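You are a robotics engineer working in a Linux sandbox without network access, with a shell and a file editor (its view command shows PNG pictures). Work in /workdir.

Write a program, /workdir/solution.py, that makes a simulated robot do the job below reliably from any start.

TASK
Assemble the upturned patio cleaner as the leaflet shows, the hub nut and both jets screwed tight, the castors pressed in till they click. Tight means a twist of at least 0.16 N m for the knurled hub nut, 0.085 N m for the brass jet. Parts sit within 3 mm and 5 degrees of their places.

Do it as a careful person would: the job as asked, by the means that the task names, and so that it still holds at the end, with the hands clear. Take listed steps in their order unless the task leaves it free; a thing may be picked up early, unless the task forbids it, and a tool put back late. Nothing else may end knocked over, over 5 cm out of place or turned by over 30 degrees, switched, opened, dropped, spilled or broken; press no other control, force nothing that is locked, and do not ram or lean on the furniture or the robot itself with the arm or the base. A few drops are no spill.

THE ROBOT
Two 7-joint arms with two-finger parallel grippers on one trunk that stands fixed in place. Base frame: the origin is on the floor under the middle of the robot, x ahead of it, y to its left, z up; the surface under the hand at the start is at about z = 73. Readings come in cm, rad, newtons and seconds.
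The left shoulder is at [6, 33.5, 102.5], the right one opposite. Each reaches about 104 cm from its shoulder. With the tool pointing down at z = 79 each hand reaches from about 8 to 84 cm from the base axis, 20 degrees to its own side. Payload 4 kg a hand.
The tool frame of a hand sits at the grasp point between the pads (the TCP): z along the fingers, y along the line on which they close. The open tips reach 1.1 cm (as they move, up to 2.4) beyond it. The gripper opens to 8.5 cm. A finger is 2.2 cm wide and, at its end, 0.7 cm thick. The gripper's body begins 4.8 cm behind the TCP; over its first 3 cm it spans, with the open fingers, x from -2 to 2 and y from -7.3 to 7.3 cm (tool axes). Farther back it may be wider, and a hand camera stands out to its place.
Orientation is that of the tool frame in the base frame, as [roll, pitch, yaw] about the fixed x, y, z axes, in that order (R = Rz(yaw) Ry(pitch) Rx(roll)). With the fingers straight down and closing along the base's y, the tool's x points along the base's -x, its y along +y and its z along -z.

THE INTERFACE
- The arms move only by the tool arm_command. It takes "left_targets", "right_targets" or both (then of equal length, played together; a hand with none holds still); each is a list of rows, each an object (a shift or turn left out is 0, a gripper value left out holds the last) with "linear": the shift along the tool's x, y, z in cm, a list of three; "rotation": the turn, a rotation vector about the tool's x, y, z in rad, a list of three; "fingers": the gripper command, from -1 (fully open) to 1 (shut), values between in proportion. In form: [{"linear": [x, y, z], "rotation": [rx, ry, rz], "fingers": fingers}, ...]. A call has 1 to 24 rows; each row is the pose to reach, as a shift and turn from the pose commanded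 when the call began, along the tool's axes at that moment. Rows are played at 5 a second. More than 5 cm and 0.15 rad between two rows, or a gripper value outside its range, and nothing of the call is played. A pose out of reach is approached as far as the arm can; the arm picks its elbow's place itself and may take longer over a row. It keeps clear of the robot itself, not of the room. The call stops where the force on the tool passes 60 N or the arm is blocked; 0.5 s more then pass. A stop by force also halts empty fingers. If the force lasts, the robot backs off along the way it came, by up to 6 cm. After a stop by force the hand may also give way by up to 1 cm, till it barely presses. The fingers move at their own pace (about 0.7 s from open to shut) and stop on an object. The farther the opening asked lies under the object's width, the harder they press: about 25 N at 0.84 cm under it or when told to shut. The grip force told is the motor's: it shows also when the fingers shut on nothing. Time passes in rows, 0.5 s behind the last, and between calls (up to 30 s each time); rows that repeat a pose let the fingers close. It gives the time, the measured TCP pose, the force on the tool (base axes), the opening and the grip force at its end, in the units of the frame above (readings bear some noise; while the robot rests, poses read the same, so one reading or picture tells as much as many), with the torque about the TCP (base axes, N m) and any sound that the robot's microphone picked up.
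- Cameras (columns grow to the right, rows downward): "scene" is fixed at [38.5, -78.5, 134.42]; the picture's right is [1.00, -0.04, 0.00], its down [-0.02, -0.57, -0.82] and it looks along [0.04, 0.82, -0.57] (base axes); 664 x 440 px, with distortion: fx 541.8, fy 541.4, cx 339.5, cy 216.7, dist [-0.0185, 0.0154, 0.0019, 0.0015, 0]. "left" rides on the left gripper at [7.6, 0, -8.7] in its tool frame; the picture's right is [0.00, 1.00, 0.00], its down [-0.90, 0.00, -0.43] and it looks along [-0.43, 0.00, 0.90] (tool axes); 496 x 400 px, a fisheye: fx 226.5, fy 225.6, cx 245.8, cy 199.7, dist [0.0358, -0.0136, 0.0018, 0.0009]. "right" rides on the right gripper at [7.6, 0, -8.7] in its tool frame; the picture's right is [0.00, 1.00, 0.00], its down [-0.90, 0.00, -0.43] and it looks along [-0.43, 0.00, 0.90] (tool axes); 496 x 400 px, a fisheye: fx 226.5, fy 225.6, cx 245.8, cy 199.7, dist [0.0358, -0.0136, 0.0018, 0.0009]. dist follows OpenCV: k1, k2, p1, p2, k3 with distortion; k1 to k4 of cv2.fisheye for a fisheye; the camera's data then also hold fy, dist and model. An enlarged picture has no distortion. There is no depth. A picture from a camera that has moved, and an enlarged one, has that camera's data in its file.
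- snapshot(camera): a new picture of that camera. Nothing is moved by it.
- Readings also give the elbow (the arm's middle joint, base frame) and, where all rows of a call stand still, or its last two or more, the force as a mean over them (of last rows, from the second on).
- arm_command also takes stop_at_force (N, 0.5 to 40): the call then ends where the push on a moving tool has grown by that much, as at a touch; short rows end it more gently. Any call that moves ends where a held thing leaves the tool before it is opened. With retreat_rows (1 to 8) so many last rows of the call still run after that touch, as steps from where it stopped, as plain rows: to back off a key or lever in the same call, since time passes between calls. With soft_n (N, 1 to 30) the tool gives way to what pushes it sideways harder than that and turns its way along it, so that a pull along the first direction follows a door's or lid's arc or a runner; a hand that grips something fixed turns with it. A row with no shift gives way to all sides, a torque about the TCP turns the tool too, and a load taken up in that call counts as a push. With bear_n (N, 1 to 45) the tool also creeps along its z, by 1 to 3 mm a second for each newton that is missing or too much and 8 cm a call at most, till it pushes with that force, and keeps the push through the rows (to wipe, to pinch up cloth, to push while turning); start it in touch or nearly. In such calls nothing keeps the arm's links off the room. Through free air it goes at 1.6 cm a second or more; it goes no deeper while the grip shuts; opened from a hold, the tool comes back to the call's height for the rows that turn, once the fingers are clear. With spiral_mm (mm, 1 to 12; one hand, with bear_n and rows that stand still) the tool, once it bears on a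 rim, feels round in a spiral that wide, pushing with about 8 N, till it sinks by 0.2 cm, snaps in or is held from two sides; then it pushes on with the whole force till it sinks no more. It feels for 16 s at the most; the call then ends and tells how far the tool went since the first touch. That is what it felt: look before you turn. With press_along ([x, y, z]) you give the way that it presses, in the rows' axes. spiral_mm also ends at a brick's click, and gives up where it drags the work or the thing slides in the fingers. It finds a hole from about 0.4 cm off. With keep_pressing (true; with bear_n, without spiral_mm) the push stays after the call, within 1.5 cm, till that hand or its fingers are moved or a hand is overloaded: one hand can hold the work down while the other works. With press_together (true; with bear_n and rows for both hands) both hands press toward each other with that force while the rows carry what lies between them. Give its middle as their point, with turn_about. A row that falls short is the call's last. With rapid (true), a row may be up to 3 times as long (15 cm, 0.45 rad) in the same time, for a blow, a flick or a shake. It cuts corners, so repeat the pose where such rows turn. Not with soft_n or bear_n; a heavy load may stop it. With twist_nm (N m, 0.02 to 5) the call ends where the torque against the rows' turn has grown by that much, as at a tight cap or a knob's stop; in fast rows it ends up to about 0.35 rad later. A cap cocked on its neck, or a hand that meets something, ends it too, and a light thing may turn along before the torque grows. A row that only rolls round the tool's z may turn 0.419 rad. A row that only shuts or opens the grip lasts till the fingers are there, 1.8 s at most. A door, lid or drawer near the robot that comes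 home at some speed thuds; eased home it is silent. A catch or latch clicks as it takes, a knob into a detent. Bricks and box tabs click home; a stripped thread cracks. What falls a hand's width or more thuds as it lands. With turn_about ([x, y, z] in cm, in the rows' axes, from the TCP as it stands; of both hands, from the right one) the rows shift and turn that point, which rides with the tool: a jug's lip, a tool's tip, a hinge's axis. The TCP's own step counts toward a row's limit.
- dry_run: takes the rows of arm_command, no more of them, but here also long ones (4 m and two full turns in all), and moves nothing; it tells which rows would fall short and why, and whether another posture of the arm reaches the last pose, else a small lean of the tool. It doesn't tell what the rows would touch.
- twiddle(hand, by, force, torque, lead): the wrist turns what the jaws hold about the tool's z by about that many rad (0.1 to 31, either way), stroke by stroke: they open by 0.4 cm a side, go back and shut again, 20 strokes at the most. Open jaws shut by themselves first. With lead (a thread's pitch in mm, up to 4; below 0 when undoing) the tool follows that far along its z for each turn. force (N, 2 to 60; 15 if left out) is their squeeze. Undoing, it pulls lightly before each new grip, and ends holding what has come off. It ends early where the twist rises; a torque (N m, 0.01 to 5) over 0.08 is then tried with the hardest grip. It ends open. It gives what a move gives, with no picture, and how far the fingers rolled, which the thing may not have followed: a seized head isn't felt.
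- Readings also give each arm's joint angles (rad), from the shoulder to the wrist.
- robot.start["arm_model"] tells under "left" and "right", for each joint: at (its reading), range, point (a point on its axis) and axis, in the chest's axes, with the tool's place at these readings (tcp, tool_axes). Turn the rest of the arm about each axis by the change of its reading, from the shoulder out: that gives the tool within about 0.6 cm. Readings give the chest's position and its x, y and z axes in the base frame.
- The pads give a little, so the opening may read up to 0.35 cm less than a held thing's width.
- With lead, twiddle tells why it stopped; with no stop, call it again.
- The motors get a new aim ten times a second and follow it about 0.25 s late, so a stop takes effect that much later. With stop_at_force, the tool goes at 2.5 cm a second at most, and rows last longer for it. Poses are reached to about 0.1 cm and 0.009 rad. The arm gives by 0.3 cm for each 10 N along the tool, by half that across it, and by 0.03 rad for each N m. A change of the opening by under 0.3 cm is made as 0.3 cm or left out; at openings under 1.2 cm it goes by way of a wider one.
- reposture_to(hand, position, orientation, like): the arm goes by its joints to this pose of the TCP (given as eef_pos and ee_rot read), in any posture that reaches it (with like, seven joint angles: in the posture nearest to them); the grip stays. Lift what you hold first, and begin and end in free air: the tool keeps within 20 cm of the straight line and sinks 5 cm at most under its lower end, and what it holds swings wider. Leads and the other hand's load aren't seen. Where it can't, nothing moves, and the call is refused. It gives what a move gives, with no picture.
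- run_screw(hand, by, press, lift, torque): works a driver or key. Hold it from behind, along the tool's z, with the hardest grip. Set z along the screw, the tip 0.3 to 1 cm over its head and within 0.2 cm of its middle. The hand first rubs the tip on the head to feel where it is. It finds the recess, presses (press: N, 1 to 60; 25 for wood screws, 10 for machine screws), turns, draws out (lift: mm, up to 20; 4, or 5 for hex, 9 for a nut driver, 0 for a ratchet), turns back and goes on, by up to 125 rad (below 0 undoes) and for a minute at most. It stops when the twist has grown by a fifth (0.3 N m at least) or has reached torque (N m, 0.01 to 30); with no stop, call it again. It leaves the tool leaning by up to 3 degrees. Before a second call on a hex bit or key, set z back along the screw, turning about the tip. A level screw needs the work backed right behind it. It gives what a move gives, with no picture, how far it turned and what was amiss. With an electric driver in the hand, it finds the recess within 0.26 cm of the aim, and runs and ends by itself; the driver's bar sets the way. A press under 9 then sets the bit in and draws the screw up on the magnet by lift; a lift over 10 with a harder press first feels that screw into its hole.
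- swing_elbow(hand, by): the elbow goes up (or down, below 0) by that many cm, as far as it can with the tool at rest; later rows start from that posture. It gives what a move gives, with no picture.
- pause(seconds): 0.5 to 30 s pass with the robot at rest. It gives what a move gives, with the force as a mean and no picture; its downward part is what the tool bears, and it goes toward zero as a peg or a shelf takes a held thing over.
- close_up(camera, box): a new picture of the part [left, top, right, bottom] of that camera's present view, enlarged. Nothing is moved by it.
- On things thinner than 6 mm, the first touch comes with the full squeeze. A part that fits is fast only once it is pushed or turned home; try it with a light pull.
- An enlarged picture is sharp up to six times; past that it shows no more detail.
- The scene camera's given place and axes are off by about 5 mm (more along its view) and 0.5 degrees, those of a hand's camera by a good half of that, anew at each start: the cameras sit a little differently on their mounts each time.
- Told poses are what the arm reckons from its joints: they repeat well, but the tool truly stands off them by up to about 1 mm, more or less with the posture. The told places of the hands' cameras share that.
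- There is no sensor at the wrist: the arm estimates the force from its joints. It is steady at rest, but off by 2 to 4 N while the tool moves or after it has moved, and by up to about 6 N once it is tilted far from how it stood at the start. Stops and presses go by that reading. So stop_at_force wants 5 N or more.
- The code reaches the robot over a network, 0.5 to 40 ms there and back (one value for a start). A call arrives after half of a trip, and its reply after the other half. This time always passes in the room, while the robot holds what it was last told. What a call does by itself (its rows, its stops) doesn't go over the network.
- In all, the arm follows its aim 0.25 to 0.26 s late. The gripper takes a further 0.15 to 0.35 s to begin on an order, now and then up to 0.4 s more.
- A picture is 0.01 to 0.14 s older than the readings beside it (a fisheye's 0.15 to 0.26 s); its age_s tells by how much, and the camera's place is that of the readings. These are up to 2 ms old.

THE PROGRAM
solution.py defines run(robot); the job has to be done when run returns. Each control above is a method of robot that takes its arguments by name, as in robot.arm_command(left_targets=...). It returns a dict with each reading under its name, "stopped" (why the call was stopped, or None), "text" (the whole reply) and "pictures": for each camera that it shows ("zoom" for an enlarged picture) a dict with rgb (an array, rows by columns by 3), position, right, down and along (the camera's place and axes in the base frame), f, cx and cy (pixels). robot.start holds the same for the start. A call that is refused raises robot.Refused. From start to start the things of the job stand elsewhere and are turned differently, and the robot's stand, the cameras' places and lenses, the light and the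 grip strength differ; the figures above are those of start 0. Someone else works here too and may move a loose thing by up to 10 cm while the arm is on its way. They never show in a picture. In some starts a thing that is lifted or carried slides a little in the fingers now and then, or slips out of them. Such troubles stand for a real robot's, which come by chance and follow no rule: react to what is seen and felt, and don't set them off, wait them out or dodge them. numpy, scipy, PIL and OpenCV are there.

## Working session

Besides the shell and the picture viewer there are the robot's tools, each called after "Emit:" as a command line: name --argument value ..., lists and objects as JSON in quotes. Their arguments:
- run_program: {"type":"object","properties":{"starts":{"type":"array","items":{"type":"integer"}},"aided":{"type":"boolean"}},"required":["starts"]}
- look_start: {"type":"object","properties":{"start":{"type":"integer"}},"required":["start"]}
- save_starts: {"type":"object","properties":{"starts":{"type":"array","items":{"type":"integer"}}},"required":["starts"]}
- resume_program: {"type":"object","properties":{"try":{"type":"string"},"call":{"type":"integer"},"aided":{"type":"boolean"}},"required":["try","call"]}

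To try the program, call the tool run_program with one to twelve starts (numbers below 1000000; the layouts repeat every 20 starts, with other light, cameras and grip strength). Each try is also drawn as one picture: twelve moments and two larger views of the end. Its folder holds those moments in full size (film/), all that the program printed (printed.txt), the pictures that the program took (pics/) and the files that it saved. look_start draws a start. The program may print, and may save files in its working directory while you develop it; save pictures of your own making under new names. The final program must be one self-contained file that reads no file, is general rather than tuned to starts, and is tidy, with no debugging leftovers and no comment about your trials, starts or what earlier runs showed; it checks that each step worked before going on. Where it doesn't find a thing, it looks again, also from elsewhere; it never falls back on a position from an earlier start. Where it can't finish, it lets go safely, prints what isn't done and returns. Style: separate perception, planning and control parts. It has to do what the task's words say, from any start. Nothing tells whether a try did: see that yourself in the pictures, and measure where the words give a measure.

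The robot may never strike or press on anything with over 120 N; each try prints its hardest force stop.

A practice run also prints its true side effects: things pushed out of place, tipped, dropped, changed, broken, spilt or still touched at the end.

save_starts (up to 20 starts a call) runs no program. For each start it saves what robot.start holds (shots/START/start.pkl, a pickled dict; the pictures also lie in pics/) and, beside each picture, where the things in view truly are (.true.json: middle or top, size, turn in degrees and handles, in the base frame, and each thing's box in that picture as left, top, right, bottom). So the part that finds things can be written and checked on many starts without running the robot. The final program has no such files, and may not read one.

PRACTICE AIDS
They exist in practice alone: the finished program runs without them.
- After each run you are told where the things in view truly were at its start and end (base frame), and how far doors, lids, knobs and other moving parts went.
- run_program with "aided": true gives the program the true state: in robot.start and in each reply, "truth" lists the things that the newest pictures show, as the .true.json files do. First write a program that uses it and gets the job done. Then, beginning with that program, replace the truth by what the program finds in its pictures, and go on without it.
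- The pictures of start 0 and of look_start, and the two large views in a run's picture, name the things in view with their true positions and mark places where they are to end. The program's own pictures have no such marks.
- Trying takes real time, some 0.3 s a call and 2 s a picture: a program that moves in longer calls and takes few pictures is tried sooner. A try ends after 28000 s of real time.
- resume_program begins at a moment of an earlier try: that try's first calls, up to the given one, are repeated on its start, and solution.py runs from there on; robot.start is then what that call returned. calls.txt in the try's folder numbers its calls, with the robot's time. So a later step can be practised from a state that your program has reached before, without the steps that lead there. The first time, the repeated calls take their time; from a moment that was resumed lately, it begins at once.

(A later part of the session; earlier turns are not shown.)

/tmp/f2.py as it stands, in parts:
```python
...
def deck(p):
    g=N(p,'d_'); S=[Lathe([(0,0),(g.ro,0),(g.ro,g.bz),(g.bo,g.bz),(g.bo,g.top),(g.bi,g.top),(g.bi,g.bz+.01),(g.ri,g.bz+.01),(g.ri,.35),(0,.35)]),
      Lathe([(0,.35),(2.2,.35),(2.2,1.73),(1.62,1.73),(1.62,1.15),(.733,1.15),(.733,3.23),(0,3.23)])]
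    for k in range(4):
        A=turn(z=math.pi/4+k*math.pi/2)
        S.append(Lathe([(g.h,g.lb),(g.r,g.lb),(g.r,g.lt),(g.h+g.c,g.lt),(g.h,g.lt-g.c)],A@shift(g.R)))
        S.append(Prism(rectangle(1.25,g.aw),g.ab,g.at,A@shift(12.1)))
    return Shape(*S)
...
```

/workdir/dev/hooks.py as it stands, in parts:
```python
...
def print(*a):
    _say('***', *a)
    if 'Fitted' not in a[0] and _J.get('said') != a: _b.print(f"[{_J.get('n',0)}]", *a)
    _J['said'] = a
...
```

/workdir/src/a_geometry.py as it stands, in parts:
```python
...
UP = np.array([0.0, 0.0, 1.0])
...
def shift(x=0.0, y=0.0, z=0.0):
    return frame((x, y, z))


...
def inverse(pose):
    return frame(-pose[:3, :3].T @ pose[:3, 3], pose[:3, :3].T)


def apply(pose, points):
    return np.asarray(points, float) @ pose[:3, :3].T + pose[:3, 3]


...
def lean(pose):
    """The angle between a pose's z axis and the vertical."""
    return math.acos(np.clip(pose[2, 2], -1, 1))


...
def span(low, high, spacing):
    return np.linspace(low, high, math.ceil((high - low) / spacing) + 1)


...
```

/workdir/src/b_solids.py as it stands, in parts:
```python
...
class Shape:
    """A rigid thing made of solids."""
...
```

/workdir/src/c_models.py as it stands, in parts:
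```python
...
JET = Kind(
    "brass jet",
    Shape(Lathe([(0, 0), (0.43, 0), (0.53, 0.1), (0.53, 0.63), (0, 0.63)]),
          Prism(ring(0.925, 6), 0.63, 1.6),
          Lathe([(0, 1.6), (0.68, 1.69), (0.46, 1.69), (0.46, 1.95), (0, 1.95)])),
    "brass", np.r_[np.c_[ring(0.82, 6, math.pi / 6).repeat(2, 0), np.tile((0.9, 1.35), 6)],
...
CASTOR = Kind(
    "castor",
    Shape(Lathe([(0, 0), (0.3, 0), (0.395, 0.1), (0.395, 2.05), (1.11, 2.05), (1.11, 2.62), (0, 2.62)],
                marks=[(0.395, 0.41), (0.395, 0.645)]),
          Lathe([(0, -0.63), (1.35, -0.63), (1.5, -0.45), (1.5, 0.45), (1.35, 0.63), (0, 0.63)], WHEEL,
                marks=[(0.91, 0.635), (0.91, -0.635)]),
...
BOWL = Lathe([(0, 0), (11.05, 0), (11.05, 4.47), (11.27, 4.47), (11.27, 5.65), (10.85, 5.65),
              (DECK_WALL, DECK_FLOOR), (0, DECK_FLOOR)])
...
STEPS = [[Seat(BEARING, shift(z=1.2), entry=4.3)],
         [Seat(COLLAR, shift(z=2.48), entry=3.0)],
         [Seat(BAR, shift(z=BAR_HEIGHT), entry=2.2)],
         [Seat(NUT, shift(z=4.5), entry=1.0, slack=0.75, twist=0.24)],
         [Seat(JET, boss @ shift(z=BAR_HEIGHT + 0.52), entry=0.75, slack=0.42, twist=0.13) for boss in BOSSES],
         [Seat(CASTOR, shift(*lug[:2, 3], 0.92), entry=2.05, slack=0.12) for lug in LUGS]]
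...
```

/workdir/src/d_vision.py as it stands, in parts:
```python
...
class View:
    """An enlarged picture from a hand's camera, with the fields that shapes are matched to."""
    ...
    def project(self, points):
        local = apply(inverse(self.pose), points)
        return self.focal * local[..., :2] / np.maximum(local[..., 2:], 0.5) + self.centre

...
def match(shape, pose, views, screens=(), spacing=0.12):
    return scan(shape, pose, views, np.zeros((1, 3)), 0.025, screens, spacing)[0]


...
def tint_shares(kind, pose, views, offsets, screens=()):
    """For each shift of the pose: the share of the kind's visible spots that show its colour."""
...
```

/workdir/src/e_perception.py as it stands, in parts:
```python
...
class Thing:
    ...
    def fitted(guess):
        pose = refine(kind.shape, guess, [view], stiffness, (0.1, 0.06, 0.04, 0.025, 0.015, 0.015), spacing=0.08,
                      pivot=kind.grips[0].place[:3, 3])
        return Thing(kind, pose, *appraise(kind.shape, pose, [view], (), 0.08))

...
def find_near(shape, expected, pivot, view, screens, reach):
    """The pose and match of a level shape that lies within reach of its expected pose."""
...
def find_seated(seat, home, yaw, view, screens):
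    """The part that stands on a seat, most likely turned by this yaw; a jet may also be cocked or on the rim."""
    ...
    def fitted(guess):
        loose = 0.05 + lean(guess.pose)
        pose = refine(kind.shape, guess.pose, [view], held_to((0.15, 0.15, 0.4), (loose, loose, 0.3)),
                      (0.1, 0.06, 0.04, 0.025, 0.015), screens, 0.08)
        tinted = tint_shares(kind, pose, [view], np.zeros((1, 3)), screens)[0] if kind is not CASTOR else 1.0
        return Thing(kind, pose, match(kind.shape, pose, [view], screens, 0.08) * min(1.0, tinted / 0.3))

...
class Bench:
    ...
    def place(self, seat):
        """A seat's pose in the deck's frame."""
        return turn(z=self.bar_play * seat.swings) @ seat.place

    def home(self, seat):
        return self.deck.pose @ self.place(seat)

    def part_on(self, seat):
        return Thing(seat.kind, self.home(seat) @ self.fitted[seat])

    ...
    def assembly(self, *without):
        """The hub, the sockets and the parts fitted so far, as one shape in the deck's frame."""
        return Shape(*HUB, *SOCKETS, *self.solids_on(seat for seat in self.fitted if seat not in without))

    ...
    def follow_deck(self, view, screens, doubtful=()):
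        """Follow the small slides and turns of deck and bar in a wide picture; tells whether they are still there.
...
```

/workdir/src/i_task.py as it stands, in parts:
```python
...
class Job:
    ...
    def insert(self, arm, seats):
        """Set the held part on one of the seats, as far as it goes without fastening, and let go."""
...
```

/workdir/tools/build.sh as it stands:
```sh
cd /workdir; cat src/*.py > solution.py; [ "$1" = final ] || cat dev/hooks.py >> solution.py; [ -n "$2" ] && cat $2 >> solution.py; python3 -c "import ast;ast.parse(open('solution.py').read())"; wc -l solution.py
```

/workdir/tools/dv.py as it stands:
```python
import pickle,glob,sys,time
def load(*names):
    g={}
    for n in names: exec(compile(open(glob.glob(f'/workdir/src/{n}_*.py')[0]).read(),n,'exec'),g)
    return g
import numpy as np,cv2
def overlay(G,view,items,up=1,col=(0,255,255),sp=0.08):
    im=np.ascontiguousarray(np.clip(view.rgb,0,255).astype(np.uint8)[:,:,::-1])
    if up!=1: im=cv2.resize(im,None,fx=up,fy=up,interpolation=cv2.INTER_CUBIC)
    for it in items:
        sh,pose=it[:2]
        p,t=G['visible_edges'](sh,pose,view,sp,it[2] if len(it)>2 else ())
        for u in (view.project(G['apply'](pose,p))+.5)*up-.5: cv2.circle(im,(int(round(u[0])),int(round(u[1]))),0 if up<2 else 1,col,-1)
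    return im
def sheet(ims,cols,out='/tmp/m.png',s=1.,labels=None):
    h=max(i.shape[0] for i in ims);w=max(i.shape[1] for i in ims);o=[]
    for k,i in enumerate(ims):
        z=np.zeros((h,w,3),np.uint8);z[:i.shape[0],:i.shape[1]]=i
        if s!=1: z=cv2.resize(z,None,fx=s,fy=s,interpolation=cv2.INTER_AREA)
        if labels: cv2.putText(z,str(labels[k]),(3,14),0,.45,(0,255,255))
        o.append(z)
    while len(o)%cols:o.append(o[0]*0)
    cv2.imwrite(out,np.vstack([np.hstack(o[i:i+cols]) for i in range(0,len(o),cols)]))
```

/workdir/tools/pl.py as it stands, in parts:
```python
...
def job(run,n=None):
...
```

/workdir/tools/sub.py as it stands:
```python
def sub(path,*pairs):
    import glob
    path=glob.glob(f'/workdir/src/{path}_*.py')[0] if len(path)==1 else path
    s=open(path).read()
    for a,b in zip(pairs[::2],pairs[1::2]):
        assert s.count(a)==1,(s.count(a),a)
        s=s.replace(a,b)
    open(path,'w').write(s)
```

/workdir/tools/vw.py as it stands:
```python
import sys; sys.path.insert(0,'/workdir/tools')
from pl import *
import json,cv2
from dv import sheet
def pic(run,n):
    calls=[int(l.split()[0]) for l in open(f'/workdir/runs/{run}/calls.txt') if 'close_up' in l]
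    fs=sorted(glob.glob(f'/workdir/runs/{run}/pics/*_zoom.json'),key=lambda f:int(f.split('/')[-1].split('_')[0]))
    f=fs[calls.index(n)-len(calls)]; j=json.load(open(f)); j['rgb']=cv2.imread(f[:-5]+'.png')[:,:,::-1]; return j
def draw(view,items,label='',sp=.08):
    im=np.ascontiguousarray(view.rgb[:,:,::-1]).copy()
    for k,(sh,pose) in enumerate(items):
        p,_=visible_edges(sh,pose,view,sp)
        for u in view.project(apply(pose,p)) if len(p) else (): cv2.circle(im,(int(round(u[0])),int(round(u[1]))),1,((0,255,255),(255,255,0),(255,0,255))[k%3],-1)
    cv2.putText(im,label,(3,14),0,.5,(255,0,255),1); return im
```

```bash
cd /workdir && cat > /tmp/e1.py <<'E'
import sys; sys.path.insert(0,'tools')
from sub import sub
sub('c', "keep_off=-0.05)", "keep_off=0.1)")
sub('e', '''    on_axis = np.outer(span(-0.2, seat.entry + 0.3, 0.05), UP)
''', '''    on_axis = np.outer(span(-0.2, seat.entry + 0.3, 0.05), UP)
    coloured = dataclasses.replace(kind, tint="gleam") if kind is JET else kind
''', "tint_shares(kind, pose, [view], np.zeros((1, 3)), screens)[0] if kind is not CASTOR else 1.0",
"tint_shares(coloured, pose, [view], np.zeros((1, 3)), screens)[0] if kind is not CASTOR else 1.0")
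sub('i', '''        if shown < 0.5 and seen.score > 0.25:
            part.pose = seen.pose
            return
''', '''        if shown < 0.5 and seen.score > 0.25:
            part.pose = seen.pose
            return
        if shown < 0.7 and seen.score < 0.45 and not afresh:
            return
''', '''            self.bench.mirages.append(part)
''', '''            self.bench.mirages += [part] if part.score < 0.7 else []
''', '''            if score > 0.4:
                bench.deck.pose = shift(''', '''            if score > (0.35 if seat.kind is JET else 0.4):
                bench.deck.pose = shift(''')
E
python3 /tmp/e1.py; grep -n "part\|seat\|stance" runs/040_start110/log.txt | sed -n 20,40p | cut -c1-170; grep -h "stance brass" runs/0{34,35,36,37,40}_*/log.txt | awk '{print $NF}' | sort | uniq -c | awk '{printf "%s:%s ",$2,$1}'; echo; grep "stance brass" runs/0{34,35,36,37,40}_*/log.txt | awk '{s=substr($NF,2)+0; if (s<0.45) print $1,$NF}' | tr '\n' ' '
```

```text
50:[139 174s c56]  part spray bar s0.64 lean 1 [39.72 32.32 73.57] [ 0.02 -0.01 -0.01 -0.    0.   -0.  ]
52:[148 184s c57]  seat s0.78 [ 0.01 -0.04  0.01  0.    0.01  0.  ] deckz 73.01 | deck s0.69 [ 0.08  0.12 -0.03  0.  ] play 0.0
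54:[153 188s c58]  seat s0.77 [ 0.01 -0.04  0.02  0.    0.01  0.  ] deckz 73.03 | deck s0.63 [ 0.    0.03 -0.   -0.  ] play 0.0
60:[162 203s c59]  seat s0.73 [-0.01 -0.05  0.03  0.   -0.    0.01] deckz 73.04 | deck s0.53 [-0.01  0.05 -0.02 -0.  ] play 0.2
61:[162 203s c59]  stance spray bar [-0.07 -0.03  0.03] lean 0.009 yaw 0 s0.69
63:[162 203s c60] CHOOSE hub nut [31.62  4.94 73.74] left cost 1.12 w2.78 grasp 0.86 spare 1.4 pick tilt 0u camyaw -135 place tilt 0u camyaw -75 [48.    8.59 77.54] seat
64:[167 210s c60]  part hub nut s0.80 lean 0 [31.83  5.03 73.74] [ 0.21  0.09  0.01  0.    0.   -0.  ]
65:[171 217s c60]  part hub nut s0.80 lean 0 [31.8   5.   73.74] [-0.02 -0.03 -0.   -0.    0.   -0.05]
67:[180 226s c62]  seat s0.71 [-0.02 -0.04 -0.    0.01 -0.   -0.  ] deckz 72.99 | deck s0.59 [ 0.08  0.01 -0.05 -0.  ] play 0.2
69:[185 230s c63]  seat s0.69 [-0.03 -0.03  0.02  0.   -0.    0.01] deckz 73.02 | deck s0.56 [ 0.02  0.04  0.01 -0.  ] play 0.2
72:[192 238s c63]  seat s0.72 [-0.03 -0.03  0.02  0.01 -0.   -0.  ] deckz 72.99 | deck s0.63 [ 0.02  0.03 -0.04  0.  ] play 0.2
73:[192 238s c63]  stance hub nut [0.   0.   0.78] lean 0.004 yaw -76 s0.80
74:[196 241s c64]  seat s0.73 [-0.02 -0.03  0.01  0.01 -0.   -0.01] deckz 73.00 | deck s0.65 [0.   0.04 0.01 0.  ] play 0.7
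75:[196 241s c64]  stance hub nut [0.   0.   0.79] lean 0.003 yaw -79 s0.80
80:[208 362s c65]  seat s0.72 [ 0.01 -0.05  0.03  0.01  0.   -0.  ] deckz 73.03 | deck s0.61 [-0.09  0.08 -0.    0.  ] play 0.7
81:[208 362s c65]  stance hub nut [0.02 0.01 0.35] lean 0.006 yaw -78 s0.80
82:[212 365s c66]  seat s0.72 [ 0.02 -0.05  0.02  0.01  0.01 -0.  ] deckz 73.03 | deck s0.64 [-0.01  0.06 -0.02 -0.  ] play 0.7
83:[212 365s c66]  stance hub nut [0.02 0.01 0.35] lean 0.002 yaw -77 s0.80
88:[227 484s c66]  seat s0.73 [ 0.01 -0.03 -0.01  0.01  0.01 -0.  ] deckz 72.98 | deck s0.61 [-0.08  0.04 -0.04 -0.  ] play 0.7
89:[227 484s c66]  stance hub nut [0.01 0.02 0.04] lean 0.004 yaw -77 s0.80
91:[227 484s c66] CHOOSE brass jet [63.37 -2.13 73.8 ] left cost 1.95 w1.85 grasp 1.15 spare 1.4 pick tilt 35d camyaw 155 place tilt 55u camyaw -90 [47.92  0.82 76.77] se
s0.00:37 s0.16:1 s0.24:1 s0.44:1 s0.48:1 s0.50:1 s0.52:3 s0.53:2 s0.57:1 s0.67:1 s0.69:1 s0.71:1 s0.73:3 s0.74:2 s0.75:3 s0.76:6 s0.77:7 s0.78:6 s0.79:9 s0.80:16 s0.81:13 s0.82:13 s0.83:18 s0.84:15 s0.85:19 s0.86:12 s0.87:20 s0.88:16 s0.89:9 s0.90:8 s0.92:1 
runs/034_start68/log.txt:[402 s0.00 runs/034_start68/log.txt:[406 s0.00 runs/034_start68/log.txt:[625 s0.00 runs/035_start82/log.txt:[707 s0.00 runs/035_start82/log.txt:[711 s0.00 runs/035_start82/log.txt:[904 s0.00 runs/035_start85/log.txt:[813 s0.00 runs/035_start85/log.txt:[817 s0.00 runs/035_start87/log.txt:[694 s0.00 runs/035_start87/log.txt:[698 s0.00 runs/035_start87/log.txt:[874 s0.00 runs/036_start86/log.txt:[671 s0.00 runs/036_start86/log.txt:[675 s0.00 runs/036_start86/log.txt:[854 s0.00 runs/036_start89/log.txt:[679 s0.00 runs/036_start89/log.txt:[683 s0.00 runs/036_start89/log.txt:[829 s0.00 runs/036_start89/log.txt:[895 s0.00 runs/036_start89/log.txt:[962 s0.00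 runs/036_start89/log.txt:[1028 s0.00 runs/036_start89/log.txt:[1157 s0.00 runs/036_start89/log.txt:[1222 s0.00 runs/036_start89/log.txt:[1288 s0.00 runs/036_start89/log.txt:[1355 s0.00 runs/036_start90/log.txt:[766 s0.00 runs/036_start90/log.txt:[770 s0.00 runs/036_start90/log.txt:[867 s0.00 runs/036_start90/log.txt:[871 s0.00 runs/036_start90/log.txt:[1169 s0.00 runs/036_start91/log.txt:[697 s0.00 runs/036_start91/log.txt:[701 s0.00 runs/036_start91/log.txt:[933 s0.00 runs/037_start101/log.txt:[360 s0.00 runs/037_start106/log.txt:[411 s0.16 runs/040_start110/log.txt:[446 s0.00 runs/040_start110/log.txt:[450 s0.00 runs/040_start116/log.txt:[429 s0.44 runs/040_start117/log.txt:[231 s0.00 runs/040_start117/log.txt:[235 s0.00 runs/040_start118/log.txt:[326 s0.24 
```

```bash
cd /workdir && sed -n 326,327p runs/040_start118/calls.txt | cut -c1-200; cat > /tmp/t7.py <<'E'
import sys; sys.path.insert(0,'/workdir/tools')
from vw import *
S=[s for st in STEPS for s in st]
for tag in '040_start118:326 040_start117:231 040_start117:235 040_start110:446 040_start110:450 036_start89:679 036_start89:683 036_start89:1028 035_start82:707 035_start82:711 036_start90:766 036_start90:770 036_start91:697 036_start91:701 036_start86:671 035_start87:694 035_start85:813 034_start68:402'.split():
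    run,n=tag.split(':'); n=int(n)
    try:
        J=job(run,66); b=J.bench
        num=lambda f:int(f.split('state')[-1][:-4])
        d=pickle.load(open(max((f for f in glob.glob(f'runs/{run}/state*.pkl') if num(f)<n),key=num),'rb'))
        b.fitted={S[i]:p for i,p in d['fitted'].items()}; b.bar_play=d['play']; b.deck.pose=d['things'][0][1]
        line=[l for l in open(f'runs/{run}/calls.txt') if l.split()[0]==str(n)][0]
        j=pic(run,n); w=pic(run,n-1)
    except Exception as e: print(tag,'skip',repr(e)[:60]); continue
    res=[]
    for arm in J.arms:
        if arm.side not in line and ('left' in line or 'right' in line): continue
        view=View(j,arm.mount,[],arm.gains); b.follow_deck(View(w,arm.mount,[],arm.gains),[])
        seat=min(STEPS[4],key=lambda s:np.linalg.norm(view.project(b.home(s)[:3,3])-view.centre))
        b.fitted[seat]=shift(z=.42); screens=[(Shape(BOWL),b.deck.pose),b.part_on(seat).screen]; place=b.place(seat)[:3,3]
        pose,score=find_near(b.assembly(seat),b.deck.pose,place,view,screens,.6)
        if score>.35: b.deck.pose=shift(*apply(pose,place)-b.home(seat)[:3,3])@b.deck.pose
        seen=find_seated(seat,b.home(seat),0,view,[(Shape(BOWL,*b.assembly(seat).solids),b.deck.pose)])
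        st=inverse(b.home(seat))@seen.pose; print(tag,arm.side,round(score,2),st[:3,3],f'lean {lean(st):.2f} s{seen.score:.2f}')
E
python3 /tmp/t7.py
```

```text
326 716.5 s close_up
327 718.0 s arm_command
040_start118:326 left 0.65 [0.01 0.01 0.44] lean 0.02 s0.77
040_start118:326 right 0.55 [-0.22  0.08  0.71] lean 0.02 s0.72
040_start117:231 left 0.74 [-0.01 -0.02 -0.19] lean 0.00 s0.00
040_start117:231 right 0.89 [ 0.01 -0.04 -0.28] lean 0.01 s0.00
040_start117:235 left 0.72 [ 0.02  0.01 -0.22] lean 0.00 s0.00
040_start117:235 right 0.92 [-0.02  0.04 -0.27] lean 0.02 s0.00
040_start110:446 left 0.82 [-0.01 -0.04 -0.27] lean 0.01 s0.00
040_start110:446 right 0.82 [-0.01 -0.04 -0.27] lean 0.01 s0.00
040_start110:450 left 0.86 [-0.    0.03 -0.33] lean 0.01 s0.00
040_start110:450 right 0.87 [-0.    0.04 -0.31] lean 0.01 s0.00
036_start89:679 left 0.87 [ 0.05 -0.12 -0.42] lean 0.04 s0.00
036_start89:679 right 0.9 [ 0.06 -0.04 -0.33] lean 0.00 s0.00
036_start89:683 left 0.87 [-0.02  0.07 -0.4 ] lean 0.01 s0.13
036_start89:683 right 0.89 [-0.14 -0.02  0.8 ] lean 0.50 s0.47
036_start89:1028 left 0.75 [ 0.01 -0.02 -0.2 ] lean 0.02 s0.29
036_start89:1028 right 0.76 [ 0.05  0.03 -0.29] lean 0.01 s0.29
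035_start82:707 left 0.83 [-0.02  0.01  0.9 ] lean 0.50 s0.39
035_start82:707 right 0.82 [-0.03 -0.01  0.94] lean 0.48 s0.35
035_start82:711 left 0.87 [ 0.06 -0.03  0.85] lean 0.51 s0.49
035_start82:711 right 0.84 [ 0.07 -0.02  0.9 ] lean 0.51 s0.38
036_start90:766 left 0.86 [ 0.   -0.03 -0.28] lean 0.01 s0.00
036_start90:766 right 0.86 [ 0.   -0.03 -0.29] lean 0.01 s0.00
036_start90:770 left 0.89 [-0.01  0.06 -0.25] lean 0.02 s0.00
036_start90:770 right 0.89 [-0.01  0.05 -0.26] lean 0.02 s0.00
036_start91:697 left 0.85 [-0.02  0.02  0.91] lean 0.53 s0.46
036_start91:697 right 0.64 [0.01 0.02 1.  ] lean 0.52 s0.45
036_start91:701 left 0.87 [ 0.01 -0.    0.97] lean 0.53 s0.47
036_start91:701 right 0.73 [ 0.04 -0.01  0.94] lean 0.51 s0.45
036_start86:671 left 0.82 [ 0.01 -0.04 -0.44] lean 0.00 s0.00
036_start86:671 right 0.85 [ 0.07 -0.03 -0.35] lean 0.01 s0.00
035_start87:694 left 0.81 [ 0.06  0.08 -0.41] lean 0.02 s0.26
035_start87:694 right 0.81 [ 0.07  0.11 -0.35] lean 0.01 s0.26
035_start85:813 left 0.85 [ 0.02 -0.02  0.92] lean 0.51 s0.41
035_start85:813 right 0.88 [ 0.01 -0.06 -0.44] lean 0.01 s0.14
034_start68:402 left 0.84 [-0.05  0.01  0.84] lean 0.44 s0.25
034_start68:402 right 0.84 [-0.   -0.12 -0.29] lean 0.04 s0.15
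```

```bash
cd /workdir && cat > /tmp/e2.py <<'E'
import sys; sys.path.insert(0,'tools')
from sub import sub
sub('e', '''    coloured = dataclasses.replace(kind, tint="gleam") if kind is JET else kind
''', '', '''        tinted = tint_shares(coloured, pose, [view], np.zeros((1, 3)), screens)[0] if kind is not CASTOR else 1.0
        return Thing(kind, pose, match(kind.shape, pose, [view], screens, 0.08) * min(1.0, tinted / 0.3))
''', '''        score = match(kind.shape, pose, [view], screens, 0.08)
        if kind is CASTOR or kind is JET and score > 0.68:
            return Thing(kind, pose, score)
        return Thing(kind, pose, score * min(1.0, tint_shares(kind, pose, [view], np.zeros((1, 3)), screens)[0] / 0.3))
''')
E
python3 /tmp/e2.py; sed 's/^S=\[/M.tint_shares=lambda *a,**k: np.ones(1)\nS=[/' /tmp/t7.py > /tmp/t8.py; python3 /tmp/t8.py | awk '{printf "%s %s %s %s; ", $1,$2,$(NF-1),$NF}'; echo; python3 /tmp/t7.py | awk '{printf "%s ", $NF}'
```

```text
040_start118:326 left 0.02 s0.77; 040_start118:326 right 0.02 s0.72; 040_start117:231 left 0.43 s0.45; 040_start117:231 right 0.41 s0.47; 040_start117:235 left 0.52 s0.50; 040_start117:235 right 0.51 s0.52; 040_start110:446 left 0.44 s0.46; 040_start110:446 right 0.44 s0.46; 040_start110:450 left 0.43 s0.46; 040_start110:450 right 0.50 s0.46; 036_start89:679 left 0.40 s0.53; 036_start89:679 right 0.46 s0.49; 036_start89:683 left 0.40 s0.50; 036_start89:683 right 0.50 s0.47; 036_start89:1028 left 0.48 s0.48; 036_start89:1028 right 0.49 s0.46; 035_start82:707 left 0.45 s0.48; 035_start82:707 right 0.45 s0.47; 035_start82:711 left 0.51 s0.49; 035_start82:711 right 0.51 s0.49; 036_start90:766 left 0.42 s0.51; 036_start90:766 right 0.43 s0.51; 036_start90:770 left 0.42 s0.49; 036_start90:770 right 0.42 s0.49; 036_start91:697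 left 0.53 s0.46; 036_start91:697 right 0.52 s0.45; 036_start91:701 left 0.53 s0.47; 036_start91:701 right 0.51 s0.45; 036_start86:671 left 0.44 s0.49; 036_start86:671 right 0.50 s0.51; 035_start87:694 left 0.51 s0.48; 035_start87:694 right 0.51 s0.48; 035_start85:813 left 0.51 s0.50; 035_start85:813 right 0.49 s0.50; 034_start68:402 left 0.04 s0.39; 034_start68:402 right 0.04 s0.40; 
s0.77 s0.72 s0.00 s0.00 s0.00 s0.00 s0.00 s0.00 s0.00 s0.00 s0.00 s0.00 s0.00 s0.00 s0.00 s0.00 s0.00 s0.00 s0.00 s0.00 s0.00 s0.00 s0.00 s0.00 s0.00 s0.00 s0.00 s0.00 s0.00 s0.00 s0.00 s0.00 s0.00 s0.00 s0.00 s0.00 
```

```bash
cd /workdir && sh tools/build.sh && python3 tools/lint.py; cp -r src /tmp/src_v26
```

```text
2697 solution.py
unused arg edges eye
unused arg edges eye
['# Geometry', '# Solids', "# What the things look like (cm; z runs up from each part's lowest face as it is fitted)", '# Perception: matching shapes to pictures', '# Perception: finding the things', '# Planning', '# Control', '# The job', '    # Getting about', '    # Looking', '    # Handling', '    # The steps']
```

Emit:
run_program --starts '[120,121]' --aided true

```text
start 120: the program ran to its end; ended at 1393 s after 686 calls; force stops 0; side effects: none; picture: runs/041_start120/film.png
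truly, at the start (base frame, cm): patio cleaner deck middle [41.2, 3.1, 75.9], turned 98.0 degrees; ball bearing middle [60.4, 9.0, 73.6], turned 40.0 degrees; seal collar middle [34.2, 20.8, 73.4], turned 63.0 degrees; spray bar middle [47.0, 21.3, 73.6], turned -2.0 degrees; knurled hub nut middle [38.1, 27.3, 73.7], turned -142.0 degrees; castor middle [30.7, -19.6, 74.0], turned -117.0 degrees; castor middle [62.2, -30.5, 74.0], turned 167.0 degrees; castor middle [59.3, -17.4, 74.1], turned 159.0 degrees; castor middle [42.2, -26.0, 74.0], turned 144.0 degrees; brass jet middle [60.4, -10.6, 73.8], turned 171.0 degrees; brass jet middle [60.0, -2.6, 73.8], turned 112.0 degrees; cup seal middle [49.8, -33.8, 73.4], turned -90.0 degrees; hollow dowel middle [56.5, -34.0, 73.6], turned -90.0 degrees; cup seal middle [42.9, -34.1, 73.4], turned -90.0 degrees; cup seal middle [36.8, -33.6, 73.4], turned -90.0 degrees; seal retainer middle [49.7, -40.4, 73.5], turned -90.0 degrees
truly, at the end (base frame, cm): patio cleaner deck middle [41.2, 3.1, 75.9], turned 98.0 degrees; ball bearing middle [41.2, 3.1, 74.8], turned 61.0 degrees; seal collar middle [41.2, 3.1, 75.9], turned 53.0 degrees; spray bar middle [41.2, 3.1, 76.9], turned -82.0 degrees; knurled hub nut middle [41.2, 3.1, 78.3], turned -146.0 degrees; castor middle [30.1, 10.9, 76.9], turned -83.0 degrees; castor middle [49.7, 13.7, 76.9], turned -82.0 degrees; castor middle [32.9, -8.7, 76.9], turned -82.0 degrees; castor middle [52.5, -5.9, 76.9], turned -82.0 degrees; brass jet middle [42.4, -4.7, 77.9], turned -6.0 degrees; brass jet middle [40.1, 10.8, 77.9], turned 157.0 degrees; alloy pump head middle [36.0, -57.0, 75.5], turned -90.0 degrees; brown mailer front wall middle [31.3, 51.5, 73.1],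 turned to 0.0 degrees (shut 90.0, open 0.0); brown mailer middle [38.7, 51.5, 73.1], turned -90.0 degrees; brown mailer right front ear middle [31.4, 41.0, 73.1], turned to -0.0 degrees (shut 90.0, open 0.0); seal retainer middle [36.5, -40.2, 73.5], turned -90.0 degrees
truly, parts that move: brown mailer right inner wall turns from 90 (shut) to 0 (open) degrees: -0 at the start, -0 to -0 on the way, -0 at the end; brown mailer right wall top turns from 90 (shut) to 0 (open) degrees: -0 at the start, -0 to -0 on the way, -0 at the end; brown mailer right outer wall turns from 90 (shut) to 0 (open) degrees: -0 at the start, -0 to -0 on the way, -0 at the end; brown mailer right front ear turns from 90 (shut) to 0 (open) degrees: -0 at the start, -0 to -0 on the way, -0 at the end; brown mailer right lid wing turns from 90 (shut) to 0 (open) degrees: 0 at the start, 0 to 0 on the way, 0 at the end; brown mailer right back ear turns from 90 (shut) to 0 (open) degrees: 0 at the start, 0 to 0 on the way, 0 at the end; brown mailer front wall turns from 90 (shut) to 0 (open) degrees: 0 at the start, 0 to 0 on the way, 0 at the end; brown mailer left front ear turns from 90 (shut) to 0 (open) degrees: -0 at the start, -0 to -0 on the way, -0 at the end
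[686] The patio cleaner is assembled.

start 121: the program ran to its end; ended at 1455 s after 711 calls; force stops 0; side effects: none; picture: runs/041_start121/film.png
truly, at the start (base frame, cm): patio cleaner deck middle [48.0, 8.5, 75.9], turned -90.0 degrees; ball bearing middle [51.6, 25.3, 73.6], turned -64.0 degrees; seal collar middle [45.7, 41.0, 73.4], turned -101.0 degrees; spray bar middle [49.2, 31.8, 73.6], turned 2.0 degrees; knurled hub nut middle [37.6, 26.0, 73.7], turned -135.0 degrees; castor middle [36.1, -10.2, 74.3], turned -11.0 degrees; castor middle [33.3, -17.3, 74.0], turned -159.0 degrees; castor middle [30.8, -1.6, 74.0], turned -105.0 degrees; castor middle [59.1, -9.2, 74.2], turned 154.0 degrees; brass jet middle [32.1, 10.5, 73.8], turned 63.0 degrees; brass jet middle [50.2, -19.1, 73.8], turned -130.0 degrees; grease tin middle [53.5, 42.3, 73.8], turned -75.0 degrees; brown mailer right inner wall middle [38.7, 43.7, 73.1], turned to -0.0 degrees (shut 90.0, open 0.0); brown mailer right lid wing middle [53.4, 51.8, 73.1], turned to 0.0 degrees (shut 90.0, open 0.0); brown mailer right back ear middle [46.0, 51.0, 73.1], turned to 0.0 degrees (shut 90.0, open 0.0); brown mailer right wall top middle [38.7, 46.7, 73.1], turned to -0.0 degrees (shut 90.0, open 0.0)
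truly, at the end (base frame, cm): patio cleaner deck middle [47.9, 8.5, 75.9], turned -90.0 degrees; ball bearing middle [47.9, 8.5, 74.8], turned -82.0 degrees; seal collar middle [47.9, 8.5, 75.9], turned -136.0 degrees; spray bar middle [47.9, 8.6, 76.9], turned -90.0 degrees; knurled hub nut middle [47.9, 8.5, 78.3], turned -148.0 degrees; castor middle [38.0, -1.9, 76.9], turned -90.0 degrees; castor middle [57.8, 17.8, 76.9], turned -88.0 degrees; castor middle [57.8, -2.0, 76.9], turned -90.0 degrees; castor middle [38.1, 17.9, 76.9], turned -88.0 degrees; brass jet middle [47.9, 0.8, 77.9], turned -31.0 degrees; brass jet middle [47.9, 16.4, 77.9], turned 136.0 degrees; alloy pump head middle [36.0, -47.0, 75.5], turned -90.0 degrees; brown mailer right front ear middle [31.4, 51.0, 73.1], turned to -0.0 degrees (shut 90.0, open 0.0); brown mailer right outer wall middle [38.7, 49.8, 73.1], turned to -0.0 degrees (shut 90.0, open 0.0); brown mailer right wall top middle [38.7, 46.7, 73.1], turned to -0.0 degrees (shut 90.0, open 0.0); brown mailer right inner wall middle [38.7, 43.7, 73.1], turned to -0.0 degrees (shut 90.0, open 0.0)
truly, parts that move: brown mailer right inner wall turns from 90 (shut) to 0 (open) degrees: -0 at the start, -0 to -0 on the way, -0 at the end; brown mailer right lid wing turns from 90 (shut) to 0 (open) degrees: 0 at the start, 0 to 0 on the way, 0 at the end; brown mailer right back ear turns from 90 (shut) to 0 (open) degrees: 0 at the start, 0 to 0 on the way, 0 at the end; brown mailer right wall top turns from 90 (shut) to 0 (open) degrees: -0 at the start, -0 to -0 on the way, -0 at the end; brown mailer right outer wall turns from 90 (shut) to 0 (open) degrees: -0 at the start, -0 to -0 on the way, -0 at the end; brown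 mailer right front ear turns from 90 (shut) to 0 (open) degrees: -0 at the start, -0 to -0 on the way, -0 at the end; brown mailer front wall turns from 90 (shut) to 0 (open) degrees: 0 at the start, 0 to 0 on the way, 0 at the end
[711] The patio cleaner is assembled.
```

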